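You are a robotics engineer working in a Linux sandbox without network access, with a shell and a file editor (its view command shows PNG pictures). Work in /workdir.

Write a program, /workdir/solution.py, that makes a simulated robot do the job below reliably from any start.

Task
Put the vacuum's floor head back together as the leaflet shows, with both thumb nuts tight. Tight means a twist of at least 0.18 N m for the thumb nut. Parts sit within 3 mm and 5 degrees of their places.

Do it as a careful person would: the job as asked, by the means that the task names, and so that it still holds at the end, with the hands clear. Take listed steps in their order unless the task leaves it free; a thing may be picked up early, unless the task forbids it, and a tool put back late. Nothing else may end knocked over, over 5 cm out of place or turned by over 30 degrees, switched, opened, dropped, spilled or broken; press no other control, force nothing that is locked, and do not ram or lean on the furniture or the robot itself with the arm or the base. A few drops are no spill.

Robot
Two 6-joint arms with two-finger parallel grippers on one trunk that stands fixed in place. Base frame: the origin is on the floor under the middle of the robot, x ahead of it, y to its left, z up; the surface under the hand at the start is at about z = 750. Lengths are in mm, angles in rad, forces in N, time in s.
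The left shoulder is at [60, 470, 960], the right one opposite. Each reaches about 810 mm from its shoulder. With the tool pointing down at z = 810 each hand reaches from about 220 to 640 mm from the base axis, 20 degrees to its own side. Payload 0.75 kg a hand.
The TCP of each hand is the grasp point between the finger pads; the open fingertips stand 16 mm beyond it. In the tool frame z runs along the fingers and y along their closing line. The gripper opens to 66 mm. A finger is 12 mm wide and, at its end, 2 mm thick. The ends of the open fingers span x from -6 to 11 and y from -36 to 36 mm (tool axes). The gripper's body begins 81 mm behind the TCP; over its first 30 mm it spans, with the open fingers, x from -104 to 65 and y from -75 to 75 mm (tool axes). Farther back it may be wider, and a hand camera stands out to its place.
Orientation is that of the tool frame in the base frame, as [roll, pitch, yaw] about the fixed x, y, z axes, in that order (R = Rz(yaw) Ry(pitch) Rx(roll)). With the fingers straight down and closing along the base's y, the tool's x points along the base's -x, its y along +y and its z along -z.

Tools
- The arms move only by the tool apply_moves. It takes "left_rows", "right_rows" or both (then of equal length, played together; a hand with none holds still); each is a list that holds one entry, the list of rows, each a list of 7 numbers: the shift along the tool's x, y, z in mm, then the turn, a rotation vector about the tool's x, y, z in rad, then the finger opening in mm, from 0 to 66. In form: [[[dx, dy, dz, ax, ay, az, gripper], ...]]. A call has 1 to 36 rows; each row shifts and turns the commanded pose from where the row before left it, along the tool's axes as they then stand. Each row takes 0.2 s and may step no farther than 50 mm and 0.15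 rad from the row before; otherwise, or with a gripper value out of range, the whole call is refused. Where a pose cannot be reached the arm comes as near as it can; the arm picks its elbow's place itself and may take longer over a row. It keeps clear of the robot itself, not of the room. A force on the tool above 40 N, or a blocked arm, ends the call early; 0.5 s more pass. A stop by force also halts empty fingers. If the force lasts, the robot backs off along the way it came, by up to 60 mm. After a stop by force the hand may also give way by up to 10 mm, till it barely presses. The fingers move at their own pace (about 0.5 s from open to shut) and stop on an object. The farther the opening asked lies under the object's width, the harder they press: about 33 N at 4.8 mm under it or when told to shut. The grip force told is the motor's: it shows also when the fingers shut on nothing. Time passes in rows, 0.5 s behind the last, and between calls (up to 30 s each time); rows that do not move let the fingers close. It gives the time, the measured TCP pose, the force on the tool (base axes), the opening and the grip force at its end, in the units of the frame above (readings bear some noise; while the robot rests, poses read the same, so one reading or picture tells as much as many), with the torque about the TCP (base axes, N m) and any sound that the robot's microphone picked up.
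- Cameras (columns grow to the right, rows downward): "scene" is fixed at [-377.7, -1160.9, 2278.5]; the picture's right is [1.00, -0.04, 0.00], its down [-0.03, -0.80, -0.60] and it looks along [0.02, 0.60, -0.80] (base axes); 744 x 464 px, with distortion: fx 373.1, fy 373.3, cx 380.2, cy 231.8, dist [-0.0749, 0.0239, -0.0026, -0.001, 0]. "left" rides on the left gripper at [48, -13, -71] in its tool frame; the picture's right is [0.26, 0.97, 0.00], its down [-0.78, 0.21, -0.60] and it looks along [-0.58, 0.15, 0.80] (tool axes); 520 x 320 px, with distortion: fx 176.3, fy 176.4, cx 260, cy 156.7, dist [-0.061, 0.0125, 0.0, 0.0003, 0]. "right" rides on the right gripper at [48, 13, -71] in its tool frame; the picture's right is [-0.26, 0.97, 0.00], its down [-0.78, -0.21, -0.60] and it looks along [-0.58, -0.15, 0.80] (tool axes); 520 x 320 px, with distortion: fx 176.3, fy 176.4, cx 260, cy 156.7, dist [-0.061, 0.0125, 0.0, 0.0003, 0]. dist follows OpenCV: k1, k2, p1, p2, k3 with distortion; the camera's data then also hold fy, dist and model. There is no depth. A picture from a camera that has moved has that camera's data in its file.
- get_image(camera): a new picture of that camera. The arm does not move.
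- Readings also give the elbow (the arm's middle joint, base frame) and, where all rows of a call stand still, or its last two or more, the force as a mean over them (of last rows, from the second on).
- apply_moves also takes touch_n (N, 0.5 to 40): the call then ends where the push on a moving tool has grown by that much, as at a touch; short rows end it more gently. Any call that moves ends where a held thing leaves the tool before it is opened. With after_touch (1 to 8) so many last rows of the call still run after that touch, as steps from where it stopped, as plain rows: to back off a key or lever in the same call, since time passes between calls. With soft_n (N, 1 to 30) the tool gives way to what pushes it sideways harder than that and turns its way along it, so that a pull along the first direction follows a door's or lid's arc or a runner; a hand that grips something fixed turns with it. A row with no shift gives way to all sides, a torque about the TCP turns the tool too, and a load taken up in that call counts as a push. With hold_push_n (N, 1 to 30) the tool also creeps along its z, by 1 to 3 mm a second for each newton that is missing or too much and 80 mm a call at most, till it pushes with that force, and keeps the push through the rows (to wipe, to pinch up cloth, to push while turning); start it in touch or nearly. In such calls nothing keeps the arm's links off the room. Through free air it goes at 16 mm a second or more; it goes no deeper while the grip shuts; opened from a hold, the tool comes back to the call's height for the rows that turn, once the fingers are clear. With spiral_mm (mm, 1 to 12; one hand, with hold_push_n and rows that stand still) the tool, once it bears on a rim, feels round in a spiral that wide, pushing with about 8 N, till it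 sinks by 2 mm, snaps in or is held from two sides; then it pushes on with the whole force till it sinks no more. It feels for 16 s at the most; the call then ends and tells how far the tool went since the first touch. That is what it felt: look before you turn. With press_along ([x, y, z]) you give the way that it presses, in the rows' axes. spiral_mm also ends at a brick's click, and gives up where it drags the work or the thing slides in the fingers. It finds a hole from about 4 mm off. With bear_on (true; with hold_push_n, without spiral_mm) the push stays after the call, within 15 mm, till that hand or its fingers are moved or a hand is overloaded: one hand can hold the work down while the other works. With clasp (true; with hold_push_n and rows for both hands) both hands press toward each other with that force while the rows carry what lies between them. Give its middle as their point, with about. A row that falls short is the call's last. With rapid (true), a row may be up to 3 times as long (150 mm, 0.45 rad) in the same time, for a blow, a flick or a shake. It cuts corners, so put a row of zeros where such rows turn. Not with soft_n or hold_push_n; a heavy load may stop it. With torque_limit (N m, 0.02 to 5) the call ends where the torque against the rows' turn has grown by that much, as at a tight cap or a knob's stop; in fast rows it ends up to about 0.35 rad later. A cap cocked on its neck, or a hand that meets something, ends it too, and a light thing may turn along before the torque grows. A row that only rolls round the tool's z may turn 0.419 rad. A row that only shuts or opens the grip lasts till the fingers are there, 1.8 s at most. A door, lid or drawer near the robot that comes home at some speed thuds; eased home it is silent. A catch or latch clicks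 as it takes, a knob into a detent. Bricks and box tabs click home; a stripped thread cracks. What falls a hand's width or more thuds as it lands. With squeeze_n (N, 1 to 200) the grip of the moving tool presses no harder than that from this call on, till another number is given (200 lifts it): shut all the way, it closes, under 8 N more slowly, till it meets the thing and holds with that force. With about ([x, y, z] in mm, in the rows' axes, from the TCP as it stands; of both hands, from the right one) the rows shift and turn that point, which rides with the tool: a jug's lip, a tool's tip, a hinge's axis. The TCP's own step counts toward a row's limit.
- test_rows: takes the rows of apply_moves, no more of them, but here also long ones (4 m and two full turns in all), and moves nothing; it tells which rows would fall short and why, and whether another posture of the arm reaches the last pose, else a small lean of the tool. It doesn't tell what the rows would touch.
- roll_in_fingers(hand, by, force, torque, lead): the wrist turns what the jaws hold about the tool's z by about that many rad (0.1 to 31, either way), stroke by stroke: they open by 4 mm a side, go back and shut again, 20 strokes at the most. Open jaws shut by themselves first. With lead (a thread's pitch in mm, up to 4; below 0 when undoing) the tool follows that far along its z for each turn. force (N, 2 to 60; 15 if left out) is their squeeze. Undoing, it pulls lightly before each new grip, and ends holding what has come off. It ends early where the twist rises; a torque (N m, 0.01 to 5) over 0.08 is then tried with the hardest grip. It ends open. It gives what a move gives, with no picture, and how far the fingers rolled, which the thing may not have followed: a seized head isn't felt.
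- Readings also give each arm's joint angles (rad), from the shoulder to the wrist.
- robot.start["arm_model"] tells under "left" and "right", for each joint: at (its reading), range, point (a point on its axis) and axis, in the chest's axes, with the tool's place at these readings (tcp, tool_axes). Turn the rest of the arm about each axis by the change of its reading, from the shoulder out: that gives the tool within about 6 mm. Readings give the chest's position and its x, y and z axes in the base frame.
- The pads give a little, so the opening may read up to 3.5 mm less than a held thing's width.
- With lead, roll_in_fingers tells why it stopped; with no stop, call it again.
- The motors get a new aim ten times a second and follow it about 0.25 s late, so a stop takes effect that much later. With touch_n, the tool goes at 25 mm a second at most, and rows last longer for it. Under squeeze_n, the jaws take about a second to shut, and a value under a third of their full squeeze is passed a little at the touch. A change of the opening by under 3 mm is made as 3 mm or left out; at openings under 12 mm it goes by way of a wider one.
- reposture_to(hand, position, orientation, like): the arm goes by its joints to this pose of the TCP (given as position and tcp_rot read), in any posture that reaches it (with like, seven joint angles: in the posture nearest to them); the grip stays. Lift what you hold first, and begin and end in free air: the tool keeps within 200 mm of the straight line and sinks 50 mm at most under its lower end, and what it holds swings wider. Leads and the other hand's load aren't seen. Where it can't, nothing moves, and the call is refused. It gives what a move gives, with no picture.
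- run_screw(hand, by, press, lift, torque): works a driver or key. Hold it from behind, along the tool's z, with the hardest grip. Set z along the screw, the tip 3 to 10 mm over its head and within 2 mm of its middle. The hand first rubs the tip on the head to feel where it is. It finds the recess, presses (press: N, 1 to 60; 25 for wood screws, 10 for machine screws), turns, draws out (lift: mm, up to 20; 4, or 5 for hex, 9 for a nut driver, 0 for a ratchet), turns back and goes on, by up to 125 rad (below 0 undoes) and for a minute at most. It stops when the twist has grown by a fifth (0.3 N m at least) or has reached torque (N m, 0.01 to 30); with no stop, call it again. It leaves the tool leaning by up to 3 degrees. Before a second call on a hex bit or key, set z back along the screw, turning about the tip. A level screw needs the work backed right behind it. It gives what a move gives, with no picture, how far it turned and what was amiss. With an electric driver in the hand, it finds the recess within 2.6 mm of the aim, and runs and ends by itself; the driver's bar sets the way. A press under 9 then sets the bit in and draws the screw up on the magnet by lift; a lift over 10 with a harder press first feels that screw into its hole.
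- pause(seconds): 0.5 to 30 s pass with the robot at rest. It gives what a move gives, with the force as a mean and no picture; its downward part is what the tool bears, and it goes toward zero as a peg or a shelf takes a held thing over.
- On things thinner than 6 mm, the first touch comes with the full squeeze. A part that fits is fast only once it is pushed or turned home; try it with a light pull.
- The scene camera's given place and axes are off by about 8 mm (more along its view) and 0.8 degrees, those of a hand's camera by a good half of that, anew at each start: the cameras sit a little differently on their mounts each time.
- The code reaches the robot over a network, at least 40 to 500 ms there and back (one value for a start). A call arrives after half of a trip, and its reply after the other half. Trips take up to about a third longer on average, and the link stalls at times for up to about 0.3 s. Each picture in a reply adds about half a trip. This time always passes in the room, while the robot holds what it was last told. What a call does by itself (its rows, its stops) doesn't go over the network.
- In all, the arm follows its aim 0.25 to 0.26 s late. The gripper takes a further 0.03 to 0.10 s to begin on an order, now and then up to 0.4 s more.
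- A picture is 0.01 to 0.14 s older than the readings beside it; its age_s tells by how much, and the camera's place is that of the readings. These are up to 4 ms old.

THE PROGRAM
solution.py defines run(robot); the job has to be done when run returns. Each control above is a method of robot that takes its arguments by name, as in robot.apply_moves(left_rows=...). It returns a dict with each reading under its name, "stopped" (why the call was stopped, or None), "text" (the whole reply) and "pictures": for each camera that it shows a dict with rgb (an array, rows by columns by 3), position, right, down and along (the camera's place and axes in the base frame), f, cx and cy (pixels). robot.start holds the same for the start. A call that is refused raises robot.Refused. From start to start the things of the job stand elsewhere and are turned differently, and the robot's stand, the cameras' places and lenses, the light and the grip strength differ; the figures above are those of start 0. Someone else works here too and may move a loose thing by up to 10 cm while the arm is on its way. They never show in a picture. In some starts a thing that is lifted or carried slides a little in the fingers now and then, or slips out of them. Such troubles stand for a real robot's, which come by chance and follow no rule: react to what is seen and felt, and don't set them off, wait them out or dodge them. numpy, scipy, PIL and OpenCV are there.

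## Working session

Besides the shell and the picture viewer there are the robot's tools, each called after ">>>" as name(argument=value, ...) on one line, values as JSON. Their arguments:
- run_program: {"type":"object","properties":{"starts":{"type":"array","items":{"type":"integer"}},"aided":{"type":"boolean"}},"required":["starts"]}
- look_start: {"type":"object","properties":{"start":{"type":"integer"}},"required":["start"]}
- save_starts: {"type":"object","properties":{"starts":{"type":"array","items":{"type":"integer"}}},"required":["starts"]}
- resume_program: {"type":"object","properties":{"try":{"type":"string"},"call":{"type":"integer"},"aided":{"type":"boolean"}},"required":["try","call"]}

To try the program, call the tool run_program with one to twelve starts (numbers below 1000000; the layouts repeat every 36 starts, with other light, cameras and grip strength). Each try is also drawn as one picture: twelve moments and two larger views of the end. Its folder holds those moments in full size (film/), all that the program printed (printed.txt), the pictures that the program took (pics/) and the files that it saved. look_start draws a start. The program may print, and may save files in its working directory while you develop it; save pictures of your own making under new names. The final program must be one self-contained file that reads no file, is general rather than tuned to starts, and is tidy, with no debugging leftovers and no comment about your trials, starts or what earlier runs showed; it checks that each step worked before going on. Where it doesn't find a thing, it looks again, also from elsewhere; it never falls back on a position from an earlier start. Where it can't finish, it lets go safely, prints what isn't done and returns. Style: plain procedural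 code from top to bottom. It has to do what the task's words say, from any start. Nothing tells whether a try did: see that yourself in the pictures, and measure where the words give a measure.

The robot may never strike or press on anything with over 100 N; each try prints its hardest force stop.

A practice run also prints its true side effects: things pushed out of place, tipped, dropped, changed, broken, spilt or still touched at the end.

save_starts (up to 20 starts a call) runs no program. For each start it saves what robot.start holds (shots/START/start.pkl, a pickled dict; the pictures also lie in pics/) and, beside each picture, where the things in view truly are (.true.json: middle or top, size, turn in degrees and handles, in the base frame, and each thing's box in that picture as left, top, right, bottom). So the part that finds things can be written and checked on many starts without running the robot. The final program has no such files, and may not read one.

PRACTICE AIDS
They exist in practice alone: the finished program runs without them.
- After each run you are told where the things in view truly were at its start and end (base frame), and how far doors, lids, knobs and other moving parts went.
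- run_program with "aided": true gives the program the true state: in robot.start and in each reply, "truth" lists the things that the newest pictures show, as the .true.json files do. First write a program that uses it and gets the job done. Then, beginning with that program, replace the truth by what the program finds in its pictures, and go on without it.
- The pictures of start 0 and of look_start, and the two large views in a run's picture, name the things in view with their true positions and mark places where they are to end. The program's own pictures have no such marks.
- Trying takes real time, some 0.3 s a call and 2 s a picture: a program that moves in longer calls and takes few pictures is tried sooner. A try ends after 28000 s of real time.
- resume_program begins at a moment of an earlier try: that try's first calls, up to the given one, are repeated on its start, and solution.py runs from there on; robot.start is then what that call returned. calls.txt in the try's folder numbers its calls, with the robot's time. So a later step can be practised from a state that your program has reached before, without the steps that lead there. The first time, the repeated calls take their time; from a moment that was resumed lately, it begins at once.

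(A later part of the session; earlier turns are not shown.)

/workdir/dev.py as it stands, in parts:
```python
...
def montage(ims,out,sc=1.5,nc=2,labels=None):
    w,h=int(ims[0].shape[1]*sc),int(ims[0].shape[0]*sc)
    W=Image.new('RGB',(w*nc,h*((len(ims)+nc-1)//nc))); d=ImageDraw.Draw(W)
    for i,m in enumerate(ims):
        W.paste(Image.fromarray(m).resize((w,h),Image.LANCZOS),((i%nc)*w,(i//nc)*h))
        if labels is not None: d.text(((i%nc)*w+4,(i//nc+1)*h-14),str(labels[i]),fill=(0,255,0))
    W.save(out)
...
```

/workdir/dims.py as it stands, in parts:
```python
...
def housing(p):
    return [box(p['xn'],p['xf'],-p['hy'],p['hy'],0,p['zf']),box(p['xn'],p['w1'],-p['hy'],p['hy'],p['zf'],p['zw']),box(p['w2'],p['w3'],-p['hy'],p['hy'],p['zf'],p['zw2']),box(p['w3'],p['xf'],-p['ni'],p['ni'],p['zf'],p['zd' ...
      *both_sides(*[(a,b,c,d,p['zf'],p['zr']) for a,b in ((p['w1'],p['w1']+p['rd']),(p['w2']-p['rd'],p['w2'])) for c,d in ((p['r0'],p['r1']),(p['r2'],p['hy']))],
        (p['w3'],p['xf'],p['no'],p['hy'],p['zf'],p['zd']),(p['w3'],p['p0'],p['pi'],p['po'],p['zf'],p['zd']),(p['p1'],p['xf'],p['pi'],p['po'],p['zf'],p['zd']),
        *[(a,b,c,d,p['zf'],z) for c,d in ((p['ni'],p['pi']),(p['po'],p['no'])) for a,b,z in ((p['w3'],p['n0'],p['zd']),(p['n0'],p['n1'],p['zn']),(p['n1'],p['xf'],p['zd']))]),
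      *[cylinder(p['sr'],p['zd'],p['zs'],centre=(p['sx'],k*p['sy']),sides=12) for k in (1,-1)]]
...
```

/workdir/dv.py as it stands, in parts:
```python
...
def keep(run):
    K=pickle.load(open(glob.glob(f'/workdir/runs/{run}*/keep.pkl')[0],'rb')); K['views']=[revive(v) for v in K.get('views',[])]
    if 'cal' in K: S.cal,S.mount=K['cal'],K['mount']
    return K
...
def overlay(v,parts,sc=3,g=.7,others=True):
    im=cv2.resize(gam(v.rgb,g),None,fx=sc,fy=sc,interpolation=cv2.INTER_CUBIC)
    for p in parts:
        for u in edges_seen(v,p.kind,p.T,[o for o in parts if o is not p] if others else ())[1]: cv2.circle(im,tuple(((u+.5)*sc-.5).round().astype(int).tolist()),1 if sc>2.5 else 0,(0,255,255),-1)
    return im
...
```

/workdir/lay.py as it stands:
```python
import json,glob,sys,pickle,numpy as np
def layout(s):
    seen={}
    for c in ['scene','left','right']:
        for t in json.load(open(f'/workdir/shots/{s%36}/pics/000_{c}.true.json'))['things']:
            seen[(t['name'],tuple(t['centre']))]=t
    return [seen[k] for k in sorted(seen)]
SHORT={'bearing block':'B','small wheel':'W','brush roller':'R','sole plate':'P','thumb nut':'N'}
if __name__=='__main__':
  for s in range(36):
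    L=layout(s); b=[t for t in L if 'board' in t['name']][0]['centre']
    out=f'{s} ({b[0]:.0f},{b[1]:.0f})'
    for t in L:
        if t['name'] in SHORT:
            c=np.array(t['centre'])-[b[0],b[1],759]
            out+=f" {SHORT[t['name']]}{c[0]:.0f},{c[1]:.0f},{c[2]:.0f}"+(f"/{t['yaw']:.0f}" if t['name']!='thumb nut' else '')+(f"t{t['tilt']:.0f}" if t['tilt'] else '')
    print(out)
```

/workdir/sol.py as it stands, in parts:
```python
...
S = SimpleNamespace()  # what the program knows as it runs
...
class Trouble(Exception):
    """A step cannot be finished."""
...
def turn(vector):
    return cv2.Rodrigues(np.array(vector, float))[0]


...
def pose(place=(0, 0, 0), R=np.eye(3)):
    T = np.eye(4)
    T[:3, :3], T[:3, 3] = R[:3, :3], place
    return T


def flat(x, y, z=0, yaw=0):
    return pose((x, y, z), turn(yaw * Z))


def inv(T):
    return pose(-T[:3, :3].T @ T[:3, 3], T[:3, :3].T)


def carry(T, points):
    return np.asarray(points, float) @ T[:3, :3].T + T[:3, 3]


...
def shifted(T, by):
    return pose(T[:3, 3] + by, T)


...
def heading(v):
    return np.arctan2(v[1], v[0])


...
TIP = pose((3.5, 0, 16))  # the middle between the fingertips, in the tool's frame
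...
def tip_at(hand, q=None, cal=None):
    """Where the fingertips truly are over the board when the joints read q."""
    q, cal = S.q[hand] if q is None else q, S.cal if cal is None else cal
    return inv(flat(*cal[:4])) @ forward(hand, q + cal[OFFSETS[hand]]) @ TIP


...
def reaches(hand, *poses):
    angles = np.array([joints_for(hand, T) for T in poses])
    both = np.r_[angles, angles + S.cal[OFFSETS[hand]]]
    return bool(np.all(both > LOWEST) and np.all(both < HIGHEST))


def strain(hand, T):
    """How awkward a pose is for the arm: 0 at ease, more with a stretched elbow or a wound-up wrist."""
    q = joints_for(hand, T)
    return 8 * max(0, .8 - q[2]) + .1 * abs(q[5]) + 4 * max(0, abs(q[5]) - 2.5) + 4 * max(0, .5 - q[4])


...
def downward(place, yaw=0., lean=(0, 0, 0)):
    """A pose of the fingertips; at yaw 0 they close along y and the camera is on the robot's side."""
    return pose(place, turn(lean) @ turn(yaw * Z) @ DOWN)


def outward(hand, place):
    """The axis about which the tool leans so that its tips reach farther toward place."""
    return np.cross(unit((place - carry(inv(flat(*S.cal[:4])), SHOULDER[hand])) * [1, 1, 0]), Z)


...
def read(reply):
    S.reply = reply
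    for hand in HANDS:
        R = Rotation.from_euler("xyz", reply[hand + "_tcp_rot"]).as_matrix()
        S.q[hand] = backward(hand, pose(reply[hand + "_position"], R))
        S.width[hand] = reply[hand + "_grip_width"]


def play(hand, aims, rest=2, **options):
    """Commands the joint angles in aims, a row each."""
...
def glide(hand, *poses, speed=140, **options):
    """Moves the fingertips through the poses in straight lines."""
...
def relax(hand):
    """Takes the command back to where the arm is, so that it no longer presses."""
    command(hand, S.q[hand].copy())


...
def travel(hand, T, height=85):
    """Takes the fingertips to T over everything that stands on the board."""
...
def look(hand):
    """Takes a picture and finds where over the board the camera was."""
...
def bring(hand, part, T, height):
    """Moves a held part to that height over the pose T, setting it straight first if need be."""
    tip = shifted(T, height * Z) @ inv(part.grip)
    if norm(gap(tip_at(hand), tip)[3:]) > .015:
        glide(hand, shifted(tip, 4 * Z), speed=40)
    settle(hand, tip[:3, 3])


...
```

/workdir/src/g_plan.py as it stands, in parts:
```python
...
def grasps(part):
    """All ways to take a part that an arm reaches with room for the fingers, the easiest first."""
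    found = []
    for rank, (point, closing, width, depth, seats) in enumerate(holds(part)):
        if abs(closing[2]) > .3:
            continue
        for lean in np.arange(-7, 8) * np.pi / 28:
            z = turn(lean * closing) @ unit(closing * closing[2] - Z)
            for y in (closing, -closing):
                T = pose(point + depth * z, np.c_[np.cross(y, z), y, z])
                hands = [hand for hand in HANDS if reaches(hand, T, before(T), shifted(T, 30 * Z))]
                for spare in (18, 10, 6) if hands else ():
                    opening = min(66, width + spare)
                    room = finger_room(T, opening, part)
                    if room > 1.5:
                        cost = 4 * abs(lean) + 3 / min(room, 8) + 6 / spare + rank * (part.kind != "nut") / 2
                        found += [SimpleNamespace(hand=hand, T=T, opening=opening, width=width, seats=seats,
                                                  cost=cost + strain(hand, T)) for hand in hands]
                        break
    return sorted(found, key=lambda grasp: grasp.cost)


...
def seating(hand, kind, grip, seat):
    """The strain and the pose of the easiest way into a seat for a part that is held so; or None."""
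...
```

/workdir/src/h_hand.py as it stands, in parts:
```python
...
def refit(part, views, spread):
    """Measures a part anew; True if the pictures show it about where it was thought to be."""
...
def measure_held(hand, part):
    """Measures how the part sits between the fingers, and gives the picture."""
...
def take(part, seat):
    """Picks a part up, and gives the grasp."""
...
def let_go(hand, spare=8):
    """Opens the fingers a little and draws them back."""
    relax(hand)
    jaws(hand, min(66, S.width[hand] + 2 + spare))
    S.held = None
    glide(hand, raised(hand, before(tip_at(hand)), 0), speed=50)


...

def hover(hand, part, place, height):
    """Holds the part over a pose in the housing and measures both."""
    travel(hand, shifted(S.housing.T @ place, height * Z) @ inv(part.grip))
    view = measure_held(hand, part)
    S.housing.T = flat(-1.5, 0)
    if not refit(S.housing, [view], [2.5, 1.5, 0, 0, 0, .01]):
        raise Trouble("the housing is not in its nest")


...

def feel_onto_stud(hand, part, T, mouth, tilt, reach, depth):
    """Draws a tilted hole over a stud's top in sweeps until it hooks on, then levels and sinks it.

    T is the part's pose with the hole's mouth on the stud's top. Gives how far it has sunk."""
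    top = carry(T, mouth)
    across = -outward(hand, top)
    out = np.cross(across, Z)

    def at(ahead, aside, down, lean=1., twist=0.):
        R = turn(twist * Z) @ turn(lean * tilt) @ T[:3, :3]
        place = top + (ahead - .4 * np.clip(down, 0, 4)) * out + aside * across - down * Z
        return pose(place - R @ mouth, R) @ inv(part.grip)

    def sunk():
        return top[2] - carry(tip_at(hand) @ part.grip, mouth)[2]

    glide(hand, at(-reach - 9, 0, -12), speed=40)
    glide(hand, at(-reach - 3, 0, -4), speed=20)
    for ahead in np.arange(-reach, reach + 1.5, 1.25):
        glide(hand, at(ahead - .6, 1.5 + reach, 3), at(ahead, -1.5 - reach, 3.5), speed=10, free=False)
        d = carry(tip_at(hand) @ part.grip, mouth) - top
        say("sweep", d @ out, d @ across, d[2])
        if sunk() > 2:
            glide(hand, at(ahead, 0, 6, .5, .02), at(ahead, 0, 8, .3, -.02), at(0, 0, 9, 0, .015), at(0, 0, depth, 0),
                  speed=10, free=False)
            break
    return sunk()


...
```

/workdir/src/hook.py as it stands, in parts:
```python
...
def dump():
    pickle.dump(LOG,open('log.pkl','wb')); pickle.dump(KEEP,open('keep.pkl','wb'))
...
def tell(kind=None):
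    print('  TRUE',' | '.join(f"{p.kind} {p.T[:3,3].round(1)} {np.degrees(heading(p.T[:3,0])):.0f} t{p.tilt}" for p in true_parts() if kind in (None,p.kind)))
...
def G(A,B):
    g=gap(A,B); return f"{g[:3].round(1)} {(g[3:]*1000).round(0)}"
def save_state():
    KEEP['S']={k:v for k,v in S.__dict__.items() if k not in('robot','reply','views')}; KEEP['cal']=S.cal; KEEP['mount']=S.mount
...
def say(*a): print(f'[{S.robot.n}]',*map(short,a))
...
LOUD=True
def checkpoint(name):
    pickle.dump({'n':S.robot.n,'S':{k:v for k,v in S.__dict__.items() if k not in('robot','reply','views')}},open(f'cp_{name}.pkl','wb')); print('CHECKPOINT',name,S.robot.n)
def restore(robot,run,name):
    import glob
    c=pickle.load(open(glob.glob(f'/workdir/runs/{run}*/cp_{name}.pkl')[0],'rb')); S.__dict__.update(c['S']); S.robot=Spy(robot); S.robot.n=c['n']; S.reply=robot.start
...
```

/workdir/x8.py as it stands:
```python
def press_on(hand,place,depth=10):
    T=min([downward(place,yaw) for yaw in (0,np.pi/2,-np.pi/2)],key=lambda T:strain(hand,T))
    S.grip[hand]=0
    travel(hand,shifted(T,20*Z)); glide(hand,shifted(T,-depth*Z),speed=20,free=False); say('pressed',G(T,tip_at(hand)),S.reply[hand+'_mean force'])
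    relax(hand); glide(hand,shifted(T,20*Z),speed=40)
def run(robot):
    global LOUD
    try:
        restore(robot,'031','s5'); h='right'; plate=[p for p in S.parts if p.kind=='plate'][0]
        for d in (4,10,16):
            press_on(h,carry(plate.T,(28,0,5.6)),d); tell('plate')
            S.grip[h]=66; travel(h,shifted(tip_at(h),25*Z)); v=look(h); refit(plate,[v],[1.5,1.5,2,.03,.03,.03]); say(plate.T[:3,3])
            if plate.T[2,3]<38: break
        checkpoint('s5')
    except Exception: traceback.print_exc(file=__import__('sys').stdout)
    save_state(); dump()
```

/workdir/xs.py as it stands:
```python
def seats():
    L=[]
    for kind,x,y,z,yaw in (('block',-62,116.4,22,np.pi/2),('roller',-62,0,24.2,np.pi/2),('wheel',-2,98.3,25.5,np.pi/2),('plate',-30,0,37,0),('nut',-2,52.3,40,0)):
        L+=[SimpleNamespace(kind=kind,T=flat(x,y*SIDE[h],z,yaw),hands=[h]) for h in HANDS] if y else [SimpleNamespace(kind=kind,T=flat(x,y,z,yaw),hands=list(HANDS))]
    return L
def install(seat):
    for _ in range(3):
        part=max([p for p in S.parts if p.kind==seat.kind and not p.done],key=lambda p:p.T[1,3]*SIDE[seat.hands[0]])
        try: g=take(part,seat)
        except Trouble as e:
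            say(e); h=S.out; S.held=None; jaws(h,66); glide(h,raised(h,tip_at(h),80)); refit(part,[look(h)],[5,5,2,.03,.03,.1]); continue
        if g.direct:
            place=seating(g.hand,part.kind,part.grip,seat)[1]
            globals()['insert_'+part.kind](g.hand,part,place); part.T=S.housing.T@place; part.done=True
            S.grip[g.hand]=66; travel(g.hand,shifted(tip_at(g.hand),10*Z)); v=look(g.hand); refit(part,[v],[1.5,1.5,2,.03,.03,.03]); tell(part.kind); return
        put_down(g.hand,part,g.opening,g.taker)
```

```bash
cd /workdir && python - <<'EOF'
s=open('x8.py').read()
s=s.replace("T=min([downward(place,yaw) for yaw in (0,np.pi/2,-np.pi/2)],key=lambda T:strain(hand,T))","T=min([(strain(hand,T)+lean,i,T) for lean in np.arange(6)/10 for i,yaw in enumerate((0,np.pi/2,-np.pi/2)) for T in [downward(place,yaw,lean*outward(hand,place))] if reaches(hand,T,shifted(T,40*Z))],key=lambda o:o[0])[2]")
open('x8.py','w').write(s)
EOF
./mk xs.py x8.py
```

```text
(no output)
```

>>> resume_program(try="031_start0", call=229, aided=true)

```text
start 0: the program ran to its end; ended at 532 s after 21 calls; force stops 0; side effects: none; picture: runs/033_start0/film.png
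truly, at the start (base frame, mm): bearing block middle [371.0, 345.0, 777.0], turned 52.0 degrees; small wheel middle [303.0, -333.0, 779.0], turned -46.0 degrees; bearing block middle [304.0, 74.0, 777.0], turned 138.0 degrees; small wheel middle [625.0, -118.0, 779.0], turned 130.0 degrees; brush roller middle [575.0, 250.0, 775.0], turned -178.0 degrees; sole plate middle [530.0, -295.0, 774.0], turned -90.0 degrees; thumb nut middle [343.0, -408.0, 765.0], turned -4.0 degrees; thumb nut middle [422.0, -162.0, 765.0], turned 165.0 degrees; floor head housing middle [484.0, 0.0, 781.0], turned -90.0 degrees; vacuum repair board middle [485.0, 0.0, 764.0], turned -90.0 degrees
truly, at the end (base frame, mm): bearing block middle [400.0, 117.0, 781.0], turned 89.0 degrees; bearing block middle [398.0, -116.0, 781.0], turned 89.0 degrees; small wheel middle [459.0, 98.0, 785.0], turned -91.0 degrees; brush roller middle [398.0, 2.0, 783.0], turned 89.0 degrees; sole plate middle [431.0, 1.0, 800.0], turned -91.0 degrees; thumb nut middle [316.0, -408.0, 765.0], turned -4.0 degrees; thumb nut middle [398.0, -163.0, 765.0], turned 165.0 degrees; floor head housing middle [459.0, 0.0, 781.0], turned -91.0 degrees; vacuum repair board middle [462.0, -1.0, 764.0], turned -91.0 degrees; floor head leaflet middle [798.0, -95.0, 883.0], turned -86.0 degrees; dice tower kit board middle [576.0, 0.0, 466.0], turned -90.0 degrees
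[231] pressed [ 0.5 -0.5  3.9] [-2.  1. -1.] (-11.2 -13.2 10.1)
  TRUE plate [-31.    1.5  41. ] -0 t5
[236]    refit plate [-0.1 -0.2 -0.2] [ 2. -8. -3.] 0.69 482
[236] [-31.59   1.91  41.03]
[238] pressed [0.7 1.4 3.8] [ 7. -5.  4.] (1.44 1.62 15.5)
  TRUE plate [-31.    1.5  41. ] -0 t5
[243]    refit plate [ 0.4  0.1 -0. ] [ 0. -2.  1.] 0.69 482
[243] [-31.18   1.99  40.99]
[245] pressed [3.2 3.3 3.9] [ 16. -14.  -2.] (-8.5 -9.6 19.4)
  TRUE plate [-31.    1.5  41. ] -0 t5
[250]    refit plate [ 0.1  0.2 -0.1] [-0.  1.  1.] 0.66 470
[250] [-31.04   2.22  40.89]
CHECKPOINT s5 250
```

```bash
cd /workdir && grep -h "TRUE.*plate\|^\[.*\] plate" runs/02[4-9]*/printed.txt runs/030*/printed.txt | cut -c1-200 | head -60; python -c "
from dv import *
K=keep('033')
V=K['views']
montage([overlay(V[i],[],3)[:700,200:1400] for i in (0,2)],'pics/a.png',.8,2)
"
```

```text
(no output)
```

View /workdir/pics/a.png

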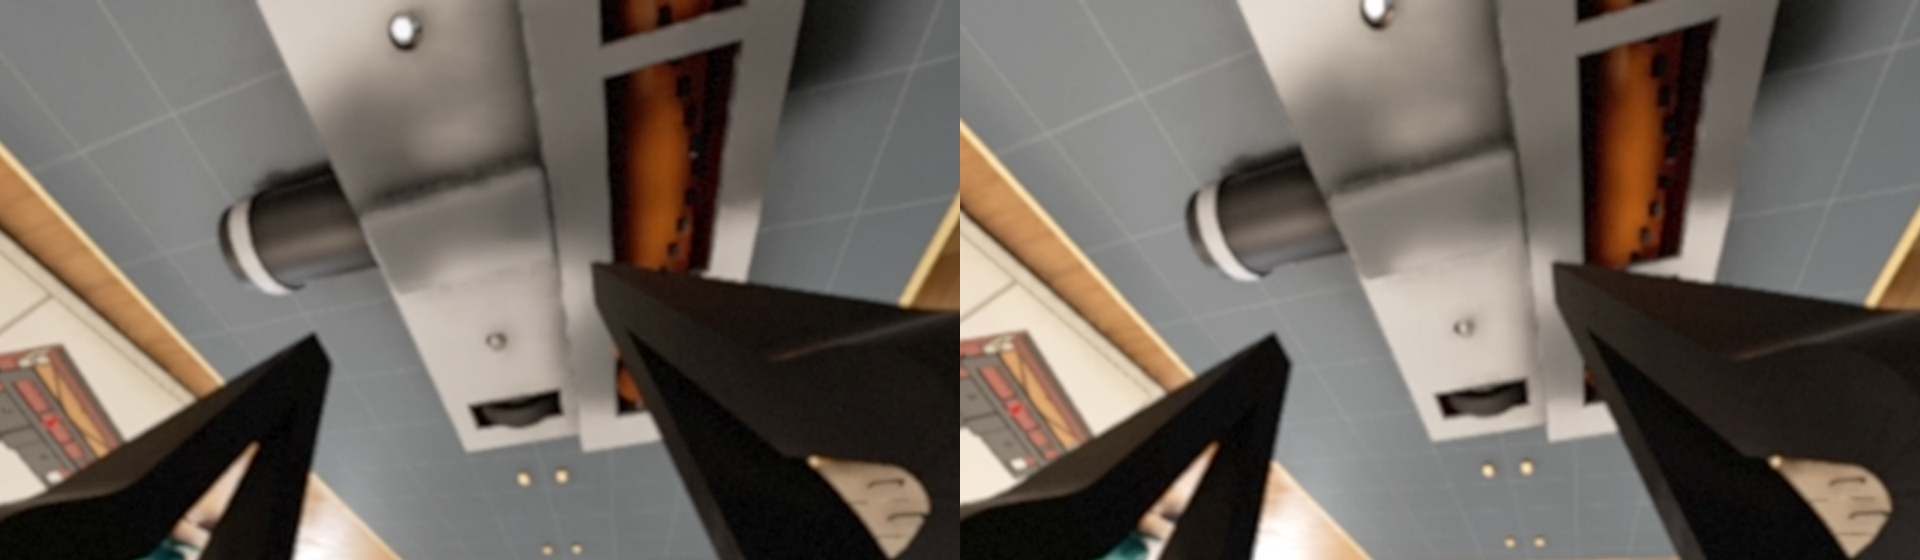

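```bash
cd /workdir && for r in 024 025 026 027 028 029 030; do echo == $r; cat runs/${r}*/printed.txt | grep -v "^   \[" | tail -42 | cut -c1-170; done | head -220
```

```text
== 024
[203]    refit plate [ 0.9 -0.3  0.1] [-2. -0.  1.] 0.78 712
[209] took plate right True [ 1.   0.2 -0.3] [  6. -16.   2.] width 29.2
[211]    held plate [-0.7  0.3  0.8] [-4.  8.  1.] 0.64 478
Traceback (most recent call last):
  File "solution.py", line 1236, in run
    install(seat); checkpoint(f's{i}')
    ~~~~~~~^^^^^^
  File "solution.py", line 1229, in install
    globals()['insert_'+part.kind](g.hand,part,place); part.T=S.housing.T@place; part.done=True
    ~~~~~~~~~~~~~~~~~~~~~~~~~~~~~~^^^^^^^^^^^^^^^^^^^
  File "solution.py", line 1112, in insert_plate
    hover(hand, part, place, 28)
    ~~~~~^^^^^^^^^^^^^^^^^^^^^^^
  File "solution.py", line 1058, in hover
    travel(hand, shifted(S.housing.T @ place, height * Z) @ inv(part.grip))
                         ~~~~~~~~~~~~^~~~~~~
ValueError: matmul: Input operand 1 does not have enough dimensions (has 0, gufunc core with signature (n?,k),(k,m?)->(n?,m?) requires 1)
== 025
[202]    refit plate [ 1.4 -0.1 -0.2] [-1.  6.  1.] 0.82 685
[209] took plate right True [ 0.2 -0.5 -0.1] [1. 4. 8.] width 29.2
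Traceback (most recent call last):
  File "solution.py", line 1244, in run
    install(seat); checkpoint(f's{i}')
    ~~~~~~~^^^^^^
  File "solution.py", line 1234, in install
    g=take(part,seat)
  File "solution.py", line 1022, in take
    glide(hand, raised(hand, shifted(tip_at(hand), 25 * Z), 0), raised(hand, tip_at(hand), 75), speed=80)
    ~~~~~^^^^^^^^^^^^^^^^^^^^^^^^^^^^^^^^^^^^^^^^^^^^^^^^^^^^^^^^^^^^^^^^^^^^^^^^^^^^^^^^^^^^^^^^^^^^^^^^
  File "solution.py", line 228, in glide
    follow(hand, path[1:], **options)
    ~~~~~~^^^^^^^^^^^^^^^^^^^^^^^^^^^
  File "solution.py", line 216, in follow
    play(hand, aims, **options)
    ~~~~^^^^^^^^^^^^^^^^^^^^^^^
  File "solution.py", line 187, in play
    raise Trouble(f"the {hand} arm was stopped: {reply['stopped'] or 'out of reach'}")
<run_path>.Trouble: the right arm was stopped: stopped in row 6 (right hand): the held thing left the tool; the commanded pose is now the measured one
== 026
[202]    refit plate [ 1.3 -0.2 -0.2] [0. 6. 1.] 0.82 690
[208] took plate right True [-0.5 -0.3 -0.2] [-2. -3.  8.] width 29.2
[210]    held plate [-0.5 -0.   0.5] [ 2. -4. -3.] 0.58 475
[212]    held plate [ 0.3 -0.  -3.8] [  5. -16.  -5.] 0.61 495
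[212]    refit housing [-1.1 -0.6 -0. ] [-0.  0. -1.] 0.34 285
Traceback (most recent call last):
  File "solution.py", line 1246, in run
    install(seat); checkpoint(f's{i}')
    ~~~~~~~^^^^^^
  File "solution.py", line 1239, in install
    globals()['insert_'+part.kind](g.hand,part,place); part.T=S.housing.T@place; part.done=True
    ~~~~~~~~~~~~~~~~~~~~~~~~~~~~~~^^^^^^^^^^^^^^^^^^^
  File "solution.py", line 1120, in insert_plate
    hover(hand, part, place, 28)
    ~~~~~^^^^^^^^^^^^^^^^^^^^^^^
  File "solution.py", line 1070, in hover
    raise Trouble("the housing is not in its nest")
<run_path>.Trouble: the housing is not in its nest
== 027
[200] right [ 0.22  0.   -0.97] 0.11
[202] True
[202]    refit housing [ 0.2 -0.3 -0. ] [-0.  0. -2.] 0.71 615
[204] True
[204]    refit housing [-0.1  0.2  0. ] [-0.  0. -1.] 0.66 523
[206]    refit plate [ 1.1  0.  -0.1] [-1.  8. -0.] 0.81 680
[211] took plate right True [-1.  -0.3 -0.5] [0. 3. 8.] width 29.2
[213]    held plate [-0.3  0.1  0.6] [ 0. -7. -2.] 0.58 470
[215]    held plate [ 0. -0. -0.] [-1. -1.  2.] 0.59 468
[215] True
CHECKPOINT plate 215
[221] (0 0) [-0.2 -0.2 17.9] [  1.   6. -14.] [ 0.8  1.5 16.1] [  2.   4. -16.] [ 0.9  2.2 15. ] [ 18. -19. -13.]
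[222]    held plate [ 0.9 -0.   0.1] [-12.  -3.  -6.] 0.63 469
[231] (1 0) [ 0.9 -0.2 16.7] [-3. -0. -3.] [ 3.4  1.1 16.1] [ 1. -4. -5.] [ 2.1  1.4 15. ] [  8. -24.   2.]
[232]    held plate [ 0.  0. -0.] [-3. -7. -3.] 0.63 472
[242] (-1 0) [-0.7  0.3 18.1] [-6. -2. -4.] [ 2.   1.2 15.7] [  2. -13.   0.] [ 1.1  1.  15. ] [  5. -28.   6.]
[243]    held plate [ 0.   0.  -0.1] [-0. -9. -1.] 0.65 473
[251] (0 1) [ 0.3  0.7 17.8] [-13.  10.  -6.] [ 1.3  2.5 17. ] [-7.  6. -8.] [ 0.1  2.8 15.2] [ 2. -9.  3.]
[252]    held plate [-0.1 -0.   0.1] [ 3. -9. -1.] 0.64 478
[260] (0 -1) [ 0.7 -1.1 18. ] [-4.  3. -2.] [ 0.  -1.5  9. ] [-1.  4. -2.] [ 0.6 -0.4  8.3] [-7.  4. -5.]
[261]    held plate [-0.3  0.4  0.2] [-1.  3. -2.] 0.65 468
[272] (2 0) [ 3.1  1.2 22.1] [  2. -10.  -0.] [ 4.1  2.5 17. ] [  8. -15.   4.] [ 2.5  1.7 15.5] [ 14. -30.  11.]
[273]    held plate [ 0.  -0.3 -0.4] [-10. -12.  -2.] 0.64 502
[285] (0 2) [-0.2  2.2 16.2] [ 4. -6.  8.] [-0.8  1.5 16.5] [ 8. -5. 11.] [ 3.8  1.5 15.3] [ 18. -36.  12.]
[286]    held plate [ 0.1 -0.  -0.4] [-13. -19.  -4.] 0.65 493
[293] (-2 0) [-2.4 -0.2 18.2] [-10.   7.  -4.] [-1.2  0.9 15.6] [-8.  5. -4.] [-2.   1.  15.1] [-4. -7.  6.]
[294]    held plate [-0.  0. -0.] [ 0. -3.  1.] 0.69 493
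== 028
[220] 0.12 [0.21 0.49] [-2.   0.6  4.2] [   5. -123.    3.] -> [ 1.3 -0.6 -0. ] [ -4. -47.  -3.] -2.80
[227] 0.00 [ 0.2  -0.78] [-3.6 -2.7  3.6] [ 8. -7.  2.] -> [ 2.8 -0.6 -1.6] [ 1. -5.  1.] 2.60
[234] 0.08 [0.54 0.27] [-4.5  0.3  3.7] [ -0. -74.  -7.] -> [ 5.6 -1.   2.9] [ 12. -46.  -5.] 1.00
[241] 0.12 [-0.32  0.35] [-3.5 -0.4  2.5] [  -2. -124.   -6.] -> [3.8 1.3 0.7] [ 10. -50.   5.] 1.60
[248] 0.00 [0.22 0.18] [-4.6  1.   4.7] [ 4. -2.  1.] -> [6.3 0.5 1.8] [14. -9. -0.] -0.00
[255] 0.08 [0.02 0.33] [-4.1  0.9  3.5] [ -2. -84.   1.] -> [ 4.   1.1 -0.1] [ 13. -33.  -3.] 0.80
[262] 0.12 [-0.44 -0.1 ] [-4.7 -0.2  2.9] [  -3. -124.   -0.] -> [ 1.9 -1.9 -0.1] [  5. -52.  -2.] -1.40
[269] 0.00 [-0.29  0.36] [-3.2  0.6  2.3] [ 2. -5.  4.] -> [ 2.1  1.6 -0.4] [ 8.  1. -6.] 0.80
[276] 0.08 [ 0.02 -0.18] [-3.   0.6  3.7] [  9. -83.   2.] -> [-0.8 -2.4 -5.2] [-12. -35. -10.] -4.6
[283] 0.12 [-0.47 -0.15] [-3.4 -0.2  2.9] [  -2. -124.    1.] -> [-0.6 -1.  -5.6] [ -6. -49.  -3.] -5.7
[290] 0.00 [ 0.   -0.17] [-6.3 -1.6  2.6] [-7.  3. -2.] -> [ 0.7 -1.4 -6.4] [-8.  1. -8.] -6.4
[297] 0.08 [0.78 0.6 ] [-4.1 -0.   4.2] [ -0. -82.  -3.] -> [ 0.8 -1.7 -5.9] [ -8. -22.  -1.] -8.6
[304] 0.12 [-1.63 -1.13] [-5.9  0.7  3.6] [   1. -112.    2.] -> [-0.2 -0.7 -4.8] [ -2. -59.  -2.] -3.7
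[311] 0.00 [-0.1  -0.25] [-4.   0.3  3.6] [1. 6. 5.] -> [ 4.4 -1.9  2.8] [ 12. -17.  -8.] 1.70
[318] 0.08 [0.13 0.13] [-3.4  0.2  3.9] [ -1. -78.   2.] -> [ 2.5 -2.2  0.5] [  1. -41.  -6.] 0.90
[325] 0.12 [ 1.27 -0.67] [-3.5 -2.6  4.1] [   2. -118.    0.] -> [ 3.3 -1.5  0.8] [  3. -52.   3.] 0.90
[332] 0.00 [-0.23  1.23] [-2.8  1.   4.5] [ 0.  1. -2.] -> [ 3.7 -0.7  0.8] [-2. -5. -3.] 1.10
[339] 0.08 [0.39 0.4 ] [-5.2 -1.5  2.8] [ -5. -83.   3.] -> [ 3.7 -0.8  0.6] [  2. -32. -11.] 0.30
[341] [3 1 2]
== 029
[221] 0.14 0 [-4.7  1.3  7.1] [-4.4  0.6 -1.1] [-2.3 -1.6 -3.5] -> [ -5.5  -1.7 -13.9] [ 8. -9. -4.] [-1.   0.2  0.2] [0. 7. 0.]
[229] 0.12 0.05 [-6.  -2.5  7.1] [-3.6  0.4 -1.5] [-3.7 -0.1 -2.5] -> [ -4.6  -0.5 -10.2] [ 4. -6.  3.] [-1.  -0.   0.1] [-4. 11.  0.]
[237] 0.00 0 [-5.3 -0.5  7.8] [-0.8  1.7  0.5] [-3.1 -1.3 -6.2] -> [-3.1 -1.2 -7.7] [  4. -12.   5.] [-1.  -0.   0.4] [ -1. -11.   2.]
[244] 0.14 0 [-5.4  0.7  7.2] [-3.8  0.7 -2.3] -> [-5.  -0.1 -9.9] [  5. -16.  10.] [-0.7  0.1  0.1] [-0. -2.  5.]
[254] 0.12 0.05 [-5.5  1.3  7.2] [-1.7  0.4  1. ] [-1.7 -0.6  0.8] [-0.9 -0.4  0.1] [-0.4 -0.8 -0.3] [ 2.  -1.1 -1.4] -> [ 2.  -1.1 -1.4] [  46. -126.   -1.] [-0.6  0.4 -
[264] 0.00 0 [-4.4 -0.4  5.3] [-3.1 -1.1  1.5] [-0.7 -2.1  1.2] [1.7 1.  1.4] [ 2.6 -0.1  1.3] [ 4.2 -0.7  1.4] -> [ 4.2 -0.7  1.4] [ 8. -9.  5.] [-0.7  0.1 -0.2] [ -2. -
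[272] 0.14 0 [-5.3  0.3  5.4] [-3.6  2.6 -0.8] [-1.  -1.8 -2.1] -> [ -4.8  -2.4 -10. ] [ 4. -7.  6.] [-1.1  0.4  0.2] [ -0. -20.   9.]
[282] 0.12 0.05 [-6.1  0.8  6.4] [-2.   0.   1.2] [-1.  -1.1  0.9] [-0.5 -1.7  0.7] [ 3.  -1.7  1.1] [ 3.5 -2.1 -0.2] -> [ 3.5 -2.1 -0.2] [  42. -132.   12.] [-0.6  0.5  
[292] 0.00 0 [-4.5 -1.4  6.5] [-2.7 -2.5  3.3] [-1.3 -3.6  3.3] [ 0.1 -4.   3.4] [ 1.3 -3.9  3.2] [ 2.9 -4.   3.6] -> [ 2.9 -4.   3.6] [ 10. -16.   9.] [-0.6  0.1  0. ] [
[302] 0.14 0 [-5.5  1.4  7.8] [-4.   1.  -0.1] [-3.   1.2 -0.3] [-2.   1.  -0.2] [ 1.6  2.8 -0.4] [3.4 1.3 0.4] -> [3.4 1.3 0.4] [   6. -148.    5.] [-0.7  0.7 -0. ] [  3
[312] 0.12 0.05 [-5.9  0.3  6.9] [-2.9 -0.6  3.3] [-2.6 -0.7  3. ] [-1.1 -1.3  1.3] [ 0.2 -1.6  1. ] [ 2.3 -2.   1.4] -> [ 2.3 -2.   1.4] [  52. -132.    9.] [-0.5  0.1  
Traceback (most recent call last):
  File "solution.py", line 1259, in run
    glide(h,at(r-.75,2.5,-3),at(r,-2.5,-3.5),speed=8,free=False); b=where(); tr.append(b[0])
    ~~~~~^^^^^^^^^^^^^^^^^^^^^^^^^^^^^^^^^^^^^^^^^^^^^^^^^^^^^^^
  File "solution.py", line 224, in glide
    raise Trouble(f"the {hand} arm cannot reach far enough")
<run_path>.Trouble: the right arm cannot reach far enough
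== 030
[202] True
[202]    refit housing [ 0.3 -0.4 -0. ] [-0.  0. -2.] 0.72 612
[204] True
[204]    refit housing [-0.1  0.3  0. ] [-0.  0. -1.] 0.66 517
[206]    refit plate [ 1.3  0.  -0.2] [-1.  7.  0.] 0.80 678
[211] took plate right True [-1.5  0.2 -0.1] [2. 6. 4.] width 29.2
[213]    held plate [ 0.5  0.2 -0.2] [ -4. -22.  -6.] 0.58 468
[215]    held plate [ 0.  -0.2 -0. ] [-1. -3.  2.] 0.59 468
CHECKPOINT plate 215
[221] 0.14 [-4.5  0.4  7.5] [-1.  -0.7  0.4] [-1.7 -0.3 -6.1] -> [-2.1 -0.4 -8.9] [ 6. -4.  4.] [-0.6 -0.4 -0.7] [ 3. 36.  1.]
[229] 0.00 [-5.7  0.   7.3] [-0.2 -3.9  1. ] [-1.  -0.8 -2.5] -> [-0.4 -0.7 -5.8] [ 10. -15.   3.] [-0.4 -0.4 -0.8] [ 0. 31.  4.]
[237] 0.14 [-5.1 -0.   8.7] [-2.  -1.1 -2. ] [-2.7 -0.8 -4.4] -> [ -2.2  -0.2 -12. ] [ 4. -0.  5.] [-0.3 -0.  -0.9] [ 1. 37.  4.]
[247] 0.00 [-5.5  0.8  8.7] [0.8 1.3 2. ] [ 2.1 -0.7  1.5] [ 3.  -1.3  0.5] [ 4.1 -2.4  0.6] [ 5.4 -2.2  1. ] -> [ 5.4 -2.2  1. ] [ 8. -4.  8.] [ 0.1 -0.2 -0.3] [17.  2. 
[255] 0.14 [-6.  -0.1  6.8] [-0.7  2.2  1. ] [-0.4 -0.4 -2.8] -> [ -2.8   0.  -10.1] [-5. -3.  1.] [-0.5 -0.4 -0.4] [12. 16.  1.]
[262] 0.00 [-6.7  1.4  7.6] [-2.3 -0.9 -4.9] -> [ -1.3  -0.4 -11.2] [ 1.  0. -6.] [-0.6  0.1 -0.2] [12. 11.  1.]
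[273] 0.14 [-4.7  1.7  6.8] [-3.9  0.   0.1] [-2.6  0.4 -0.1] [-0.3  1.5 -0.1] [-0.4 -2.  -0.1] [ 0.4 -0.8 -3.1] -> [-2.8 -0.1 -8.7] [ 4. -9.  5.] [-0.3 -0.  -0.6] [ 6. 2
[281] 0.00 [-3.9  0.4  7.4] [-1.   1.7  0.1] [-1.5 -1.3 -5.6] -> [-2.3 -0.8 -7. ] [ -0. -15.   2.] [-0.6  0.1 -0.1] [14.  1.  2.]
[289] 0.14 [-5.8 -1.   7.4] [-2.   1.8 -0.3] [-1.5 -0.4 -3.9] -> [ -1.7   0.6 -10.2] [ 6. -3.  7.] [-0.3 -0.1 -0.7] [ 7. 19.  2.]
[296] 0.00 [-6.3  1.7  7.9] [-2.4 -0.8 -3.4] -> [-3.2 -0.  -9.2] [ 6. -4.  1.] [-0.3 -0.  -0.6] [ 7. 18.  2.]
[303] 0.14 [-7.1 -0.4  6.9] [-1.9 -1.6 -2.6] -> [ -2.2  -0.1 -10. ] [ 7. -4.  4.] [-0.4 -0.4 -0.5] [ 5. 16.  1.]
[313] 0.00 [-5.1 -1.1  7.7] [1.7 2.  1.5] [2.6 0.8 1.5] [ 5.8 -1.8  1.5] [ 4.5 -0.3  1.6] [ 7.4 -2.2  1.6] -> [ 7.4 -2.2  1.6] [ 9. -9.  9.] [-0.2 -0.3 -0.6] [8. 7. 4.]
[321] 0.14 [-7.8  0.6  6.9] [-3.3 -0.3 -0.2] [-3.  -0.4 -3.1] -> [-3.1  0.3 -8.1] [ 9. -6.  2.] [-0.5 -0.4 -0.4] [6. 7. 1.]
[328] 0.00 [-7.1  0.   8.1] [-2.2 -1.1 -3.5] -> [ -3.   -0.2 -10.4] [4. 2. 3.] [-0.5 -0.4 -0.3] [5. 6. 1.]
[330] [7 4]
```

```bash
cd /workdir && python - <<'EOF'
s=open('src/h_hand.py').read()
a=s.index('def feel_onto_stud')
s=s[:a]+'''def feel_onto_stud(hand, part, T, mouth, tilt, reach, pull=(0, 0, 0), depth=9):
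    """Draws a tilted hole over a stud's top in sweeps until it hooks on, then levels and sinks it.

    T is the part's pose with the hole's mouth on the stud's top. Gives how far it has sunk."""
    top = carry(T, mouth)
    across = -outward(hand, top)
    out = np.cross(across, Z)

    def at(ahead, aside, down, lean=1., twist=0., pulled=0.):
        R = turn(twist * Z) @ turn(lean * tilt) @ T[:3, :3]
        place = top + (ahead - .4 * np.clip(down, 0, 4)) * out + aside * across - down * Z + pulled * np.array(pull)
        return pose(place - R @ mouth, R) @ inv(part.grip)

    def sunk():
        return top[2] - carry(tip_at(hand) @ part.grip, mouth)[2]

    glide(hand, at(-reach - 9, 0, -12), speed=40)
    glide(hand, at(-reach - 3, 0, -4), speed=20)
    for ahead in np.arange(-reach, reach + 1.5, 1.25):
        glide(hand, at(ahead - .6, 1.5 + reach, 3), at(ahead, -1.5 - reach, 3.5), speed=10, free=False)
        d = carry(tip_at(hand) @ part.grip, mouth) - top
        say("sweep", d @ out, d @ across, d[2])
        if sunk() > 2:
            glide(hand, at(ahead, 0, 6, .7, .02), at(ahead, 0, 8, .5, -.02, .5), at(0, 0, 9, .3, .015, 1),
                  at(0, 0, (9 + depth) / 2, 0, -.015, 1), at(0, 0, depth, 0, 0, .5), speed=10, free=False)
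            break
    return sunk()


def insert_plate(hand, part, place):
    T = shifted(S.housing.T @ place, 15 * Z)
    for reach in (2.5, 4, 6):
        travel(hand, shifted(T, 15 * Z) @ inv(part.grip))
        measure_held(hand, part)
        sunk = feel_onto_stud(hand, part, T, np.array([28, 0, -7]), -.14 * Y, reach, -6 * X, 19)
        say("plate", G(T, tip_at(hand) @ part.grip))
        if sunk > 12:
            return let_go(hand)
        relax(hand)
        glide(hand, shifted(tip_at(hand), 20 * Z), speed=30)
    raise Trouble("the plate does not go over the studs")
'''
open('src/h_hand.py','w').write(s)
EOF
cat > x8.py <<'EOF'
def run(robot):
    global LOUD
    try:
        restore(robot,'030','plate'); h='right'; part=S.held
        T = shifted(S.housing.T @ seats()[5].T, 15 * Z)
        for pull in (6,3,9,6,3,9):
            travel(h, shifted(T, 15 * Z) @ inv(part.grip))
            measure_held(h, part)
            sunk = feel_onto_stud(h, part, T, np.array([28, 0, -7]), -.14 * Y, 2.5, -pull * X, 19)
            say(pull,"plate", G(T, tip_at(h) @ part.grip),S.reply[h+'_mean force']); tell('plate')
            relax(h); glide(h, shifted(tip_at(h), 20 * Z), speed=30)
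        insert_plate(h,part,seats()[5].T); part.T=S.housing.T@seats()[5].T; part.done=True
        S.grip[h]=66; travel(h,shifted(tip_at(h),10*Z)); v=look(h); refit(part,[v],[1.5,1.5,2,.03,.03,.03]); tell('plate'); checkpoint('s5')
    except Exception: traceback.print_exc(file=__import__('sys').stdout)
    save_state(); dump()
EOF
./mk xs.py x8.py
```

```text
(no output)
```

>>> resume_program(try="030_start0", call=215, aided=true)

```text
start 0: the program ran to its end; ended at 627 s after 73 calls; force stops 0; side effects: none; picture: runs/034_start0/film.png
truly, at the start (base frame, mm): bearing block middle [371.0, 345.0, 777.0], turned 52.0 degrees; small wheel middle [303.0, -333.0, 779.0], turned -46.0 degrees; bearing block middle [304.0, 74.0, 777.0], turned 138.0 degrees; small wheel middle [625.0, -118.0, 779.0], turned 130.0 degrees; brush roller middle [575.0, 250.0, 775.0], turned -178.0 degrees; sole plate middle [530.0, -295.0, 774.0], turned -90.0 degrees; thumb nut middle [343.0, -408.0, 765.0], turned -4.0 degrees; thumb nut middle [422.0, -162.0, 765.0], turned 165.0 degrees; floor head housing middle [484.0, 0.0, 781.0], turned -90.0 degrees; vacuum repair board middle [485.0, 0.0, 764.0], turned -90.0 degrees
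truly, at the end (base frame, mm): bearing block middle [397.0, 115.0, 781.0], turned 89.0 degrees; small wheel middle [454.0, -100.0, 785.0], turned -91.0 degrees; bearing block middle [395.0, -118.0, 781.0], turned 89.0 degrees; small wheel middle [456.0, 96.0, 785.0], turned -91.0 degrees; brush roller middle [396.0, 0.0, 783.0], turned 89.0 degrees; sole plate middle [428.0, -3.0, 796.0], turned -91.0 degrees; thumb nut middle [316.0, -408.0, 765.0], turned -4.0 degrees; thumb nut middle [398.0, -163.0, 765.0], turned 165.0 degrees; floor head housing middle [457.0, -2.0, 781.0], turned -91.0 degrees; vacuum repair board middle [462.0, -1.0, 764.0], turned -91.0 degrees; floor head leaflet middle [798.0, -95.0, 883.0], turned -86.0 degrees; dice tower kit board middle [576.0, 0.0, 466.0], turned -90.0 degrees
[217]    held plate [-0.2 -0.2  0.3] [ 2. 12.  1.] 0.58 467
[220] sweep -1.91 -0.08 -1.39
[221] sweep -2.04 0.00 -3.6
[222] 6 plate [ -1.6  -0.8 -14.1] [ 8. -4.  1.] (-7.4 -9.4 5.5)
  TRUE plate [-34.   -0.6  38. ] -0 t0
[227]    held plate [ 0.2 -0.3  0.4] [-4. 16. -6.] 0.59 469
[230] sweep -2.80 -1.73 -1.57
[231] sweep -2.79 -1.07 -2.49
[232] 3 plate [ -1.5  -2.6 -14.2] [ 1.  4. -2.] (-3.5 -3.2 6.7)
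  TRUE plate [-34.   -2.6  38. ] -0 t0
[237]    held plate [ 0.  -0.1 -0. ] [-0. -1. -1.] 0.60 470
[240] sweep -1.45 -1.35 0.43
[241] sweep -1.34 -1.01 -2.38
[242] 9 plate [ -1.8  -1.4 -14.4] [  3. -10.  -5.] (-5.4 -7.1 4.5)
  TRUE plate [-35.   -1.6  38. ] -0 t1
[247]    held plate [0.1 0.  0. ] [-2.  6.  2.] 0.59 471
[250] sweep -2.88 -1.71 -0.14
[251] sweep -3.2 -1.28 -2.24
[252] 6 plate [ -0.8  -0.3 -13.7] [  3. -11.  -5.] (-2.37 -2.86 5.1)
  TRUE plate [-34.   -0.6  38. ] -0 t0
[257]    held plate [-0.6 -0.1 -0.6] [-1. 15. -0.] 0.58 487
[260] sweep -3.2 -1.07 0.27
[261] sweep -2.84 -1.08 -2.17
[262] 3 plate [ -1.8  -2.4 -14.5] [ 3.  4. -2.] (1.39 3.1 7.6)
  TRUE plate [-35.   -2.6  38. ] -0 t0
[267]    held plate [ 0. -0.  0.] [-1.  1. -1.] 0.58 486
[270] sweep -2.60 -2.07 -1.44
[271] sweep -1.77 0.17 -2.56
[272] 9 plate [ -2.   -1.2 -14.1] [ 4. -7. -3.] (-9.6 -12.6 4.8)
  TRUE plate [-35.   -0.6  38. ] -0 t1
[277]    held plate [ 0.5  0.2 -0.1] [-1.  1.  6.] 0.58 482
[280] sweep -2.35 -1.97 -0.64
[281] sweep -2.40 -1.98 -3.7
[282] plate [ -0.9  -2.1 -14.7] [ 1. -6. -7.]
[287]    refit plate [-0.8 -2.6  0.6] [-0.  9. -4.] 0.80 639
  TRUE plate [-34.   -2.6  37. ] -0 t0
CHECKPOINT s5 288
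```

```bash
cd /workdir && python - <<'EOF'
s=open('src/h_hand.py').read()
s=s.replace('''    view = measure_held(hand, part)
    S.housing.T = flat(-1.5, 0)
    if not refit(S.housing, [view], [2.5, 1.5, 0, 0, 0, .01]):
        raise Trouble("the housing is not in its nest")
''','''    measure_housing([measure_held(hand, part)])
''')
s=s.replace('''def hover(hand''','''def measure_housing(views):
    """Measures where the housing lies in its nest; by the sole plate, once that covers it."""
    cover = [part for part in S.parts if part.kind == "plate" and part.done]
    if cover:
        cover[0].T = S.housing.T @ flat(-30, 0, 37)
        found = refit(cover[0], views, [2.5, 1.5, .5, .003, .003, .01])
        S.housing.T = flat(*cover[0].T[:2, 3], 0, heading(cover[0].T[:3, 0])) @ flat(30, 0)
    else:
        S.housing.T = flat(-2.5, 0)
        found = refit(S.housing, views, [2.5, 1.5, 0, 0, 0, .01])
    if not found:
        raise Trouble("the housing is not in its nest")


def hover(hand''')
open('src/h_hand.py','w').write(s)
s=open('src/g_plan.py').read()
s=s.replace("T = pose(point + depth * z, np.c_[np.cross(y, z), y, z])","T = pose(point + depth * z, np.c_[np.cross(y, z), y, z]) @ flat(TIP[0, 3] * (part.kind == \"nut\"), 0)")
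open('src/g_plan.py','w').write(s)
EOF
cat > x8.py <<'EOF'
def run(robot):
    global LOUD
    try:
        restore(robot,'034','s5'); h='right'
        seat=seats()[7]
        part=max([p for p in S.parts if p.kind=='nut'],key=lambda p:p.T[1,3])
        g=take(part,seat); place=seating(h,'nut',part.grip,seat)[1]; say(part.grip[:3,3])
        hover(h,part,place,24); checkpoint('nut')
        for k in range(3):
            T=shifted(S.housing.T@place,11*Z)
            d=feel_onto_stud(h,part,T,np.array([0,0,-6]),.14*outward(h,T[:3,3]),2.5,depth=9); measure_held(h,part); say(d,G(T,part.T)); tell('nut')
            relax(h); glide(h,shifted(tip_at(h),15*Z),speed=30); hover(h,part,place,24)
    except Exception: traceback.print_exc(file=__import__('sys').stdout)
    save_state(); dump()
EOF
./mk xs.py x8.py
```

```text
(no output)
```

>>> resume_program(try="034_start0", call=288, aided=true)

```text
start 0: the program ran to its end; ended at 734 s after 48 calls; force stops 0; side effects: vac nut1 is still touched; picture: runs/035_start0/film.png
truly, at the start (base frame, mm): bearing block middle [371.0, 345.0, 777.0], turned 52.0 degrees; small wheel middle [303.0, -333.0, 779.0], turned -46.0 degrees; bearing block middle [304.0, 74.0, 777.0], turned 138.0 degrees; small wheel middle [625.0, -118.0, 779.0], turned 130.0 degrees; brush roller middle [575.0, 250.0, 775.0], turned -178.0 degrees; sole plate middle [530.0, -295.0, 774.0], turned -90.0 degrees; thumb nut middle [343.0, -408.0, 765.0], turned -4.0 degrees; thumb nut middle [422.0, -162.0, 765.0], turned 165.0 degrees; floor head housing middle [484.0, 0.0, 781.0], turned -90.0 degrees; vacuum repair board middle [485.0, 0.0, 764.0], turned -90.0 degrees
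truly, at the end (base frame, mm): bearing block middle [398.0, 115.0, 781.0], turned 89.0 degrees; small wheel middle [455.0, -100.0, 785.0], turned -90.0 degrees; bearing block middle [396.0, -118.0, 781.0], turned 89.0 degrees; small wheel middle [457.0, 96.0, 785.0], turned -91.0 degrees; brush roller middle [397.0, 0.0, 783.0], turned 89.0 degrees; sole plate middle [429.0, -1.0, 796.0], turned -91.0 degrees; thumb nut middle [316.0, -408.0, 765.0], turned -4.0 degrees; thumb nut middle [454.0, -55.0, 826.0], turned 114.0 degrees; floor head housing middle [457.0, -2.0, 781.0], turned -91.0 degrees; vacuum repair board middle [462.0, -1.0, 764.0], turned -91.0 degrees; floor head leaflet middle [798.0, -95.0, 883.0], turned -86.0 degrees; dice tower kit board middle [576.0, 0.0, 466.0], turned -90.0 degrees
[290]    refit nut [ 0.8 -0.  -0.2] [ 1. -1. 20.] 0.85 56
[296] took nut right True [-1.1 -0.1 -1.5] [  5.  -8. -18.] width 23.5
[298]    held nut [ 0.1  0.8 -0.2] [-20.   2.  -1.] 0.74 32
[298] [-4.17 -0.12 -0.8 ]
[300]    held nut [ 0.3  0.2 -0.1] [ 33. -31.  -1.] 0.75 33
[300]    refit plate [-0.7 -1.5  0.4] [ 1.  1. -3.] 0.79 493
CHECKPOINT nut 300
[303] sweep -3.4 2.43 -1.00
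[304] sweep -1.40 1.84 -0.79
[305] sweep 0.34 1.37 -0.58
[306] sweep 0.71 1.13 -0.62
[307] sweep 3.9 0.31 -0.32
[308] sweep 4.1 0.12 -0.32
[309]    held nut [ 0.4  0.2 -0.5] [  9. -10.  -1.] 0.72 32
[309] 0.32 [ 2.7  3.  -0.9] [ 120. -106.    5.]
  TRUE nut [-138.9 -409.5    6. ] -3 t0 | nut [ -5.1 -51.1  51. ] 116 t7
[314]    held nut [ 0.1 -0.  -0.6] [-15.  13.  -0.] 0.71 33
[314]    refit plate [2.6 1.2 0.4] [ 1.  1. 13.] 0.80 498
[317] sweep -0.75 -4.1 0.52
[318] sweep -2.54 -1.58 -1.99
[319] sweep -1.51 -1.57 -2.08
[321]    held nut [ 0.3  0.3 -0.2] [ 10. -10.  -0.] 0.84 33
[321] 7.9 [ 0.4 -0.6 -8.2] [ 11. -21.  -1.]
  TRUE nut [-138.9 -409.5    6. ] -3 t0 | nut [ -4.1 -53.1  45. ] 116 t0
[326]    held nut [0.1 0.1 0.2] [ 25. -26.  -1.] 0.78 33
[326]    refit plate [-2.1 -1.2  0.5] [  1.   1. -12.] 0.78 454
[329] sweep -2.27 2.94 -2.14
[331]    held nut [ 0.  -0.  -0.4] [-20.  18.  -0.] 0.83 33
[331] 2.02 [ 0.7  1.9 -2.3] [-11.   6.   0.]
  TRUE nut [-138.9 -409.5    6. ] -3 t0 | nut [ -6.1 -52.1  51. ] 115 t2
[336]    held nut [ 0.1  0.1 -0. ] [  9. -13.  -1.] 0.73 33
[336]    refit plate [0.1 0.1 0.5] [ 0.  0. -0.] 0.80 458
```

```bash
cd /workdir && cat > x8.py <<'EOF'
def run(robot):
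    global LOUD,VERB
    VERB=400
    try:
        restore(robot,'035','nut'); h='right'; seat=seats()[7]; part=S.held; LOUD=False
        place=seating(h,'nut',part.grip,seat)[1]
        for off in ((0,0),(1,0),(0,1),(-1,0),(0,-1),(0,0),(2,0),(0,-2)):
            hover(h,part,place,24)
            T=shifted(S.housing.T@place,11*Z+np.r_[off,0])
            bring(h,part,T,3); measure_housing([measure_held(h,part)]); T=shifted(S.housing.T@place,11*Z); a=G(T,part.T)
            glide(h,shifted(tip_at(h),-10*Z),speed=15,free=False); measure_housing([measure_held(h,part)]); T=shifted(S.housing.T@place,11*Z)
            say(off,a,'->',G(T,part.T))
            if part.T[2,3]>48:
                relax(h)
                play(h,[],rest=5,hold_push_n=8,spiral_mm=4); S.aim[h]=S.q[h].copy()
                measure_housing([measure_held(h,part)]); T=shifted(S.housing.T@place,11*Z); say('   spiral',G(T,part.T))
            tell('nut')
            relax(h); glide(h,shifted(tip_at(h),20*Z),speed=30)
    except Exception: traceback.print_exc(file=__import__('sys').stdout)
    save_state(); dump()
EOF
./mk xs.py x8.py
```

```text
(no output)
```

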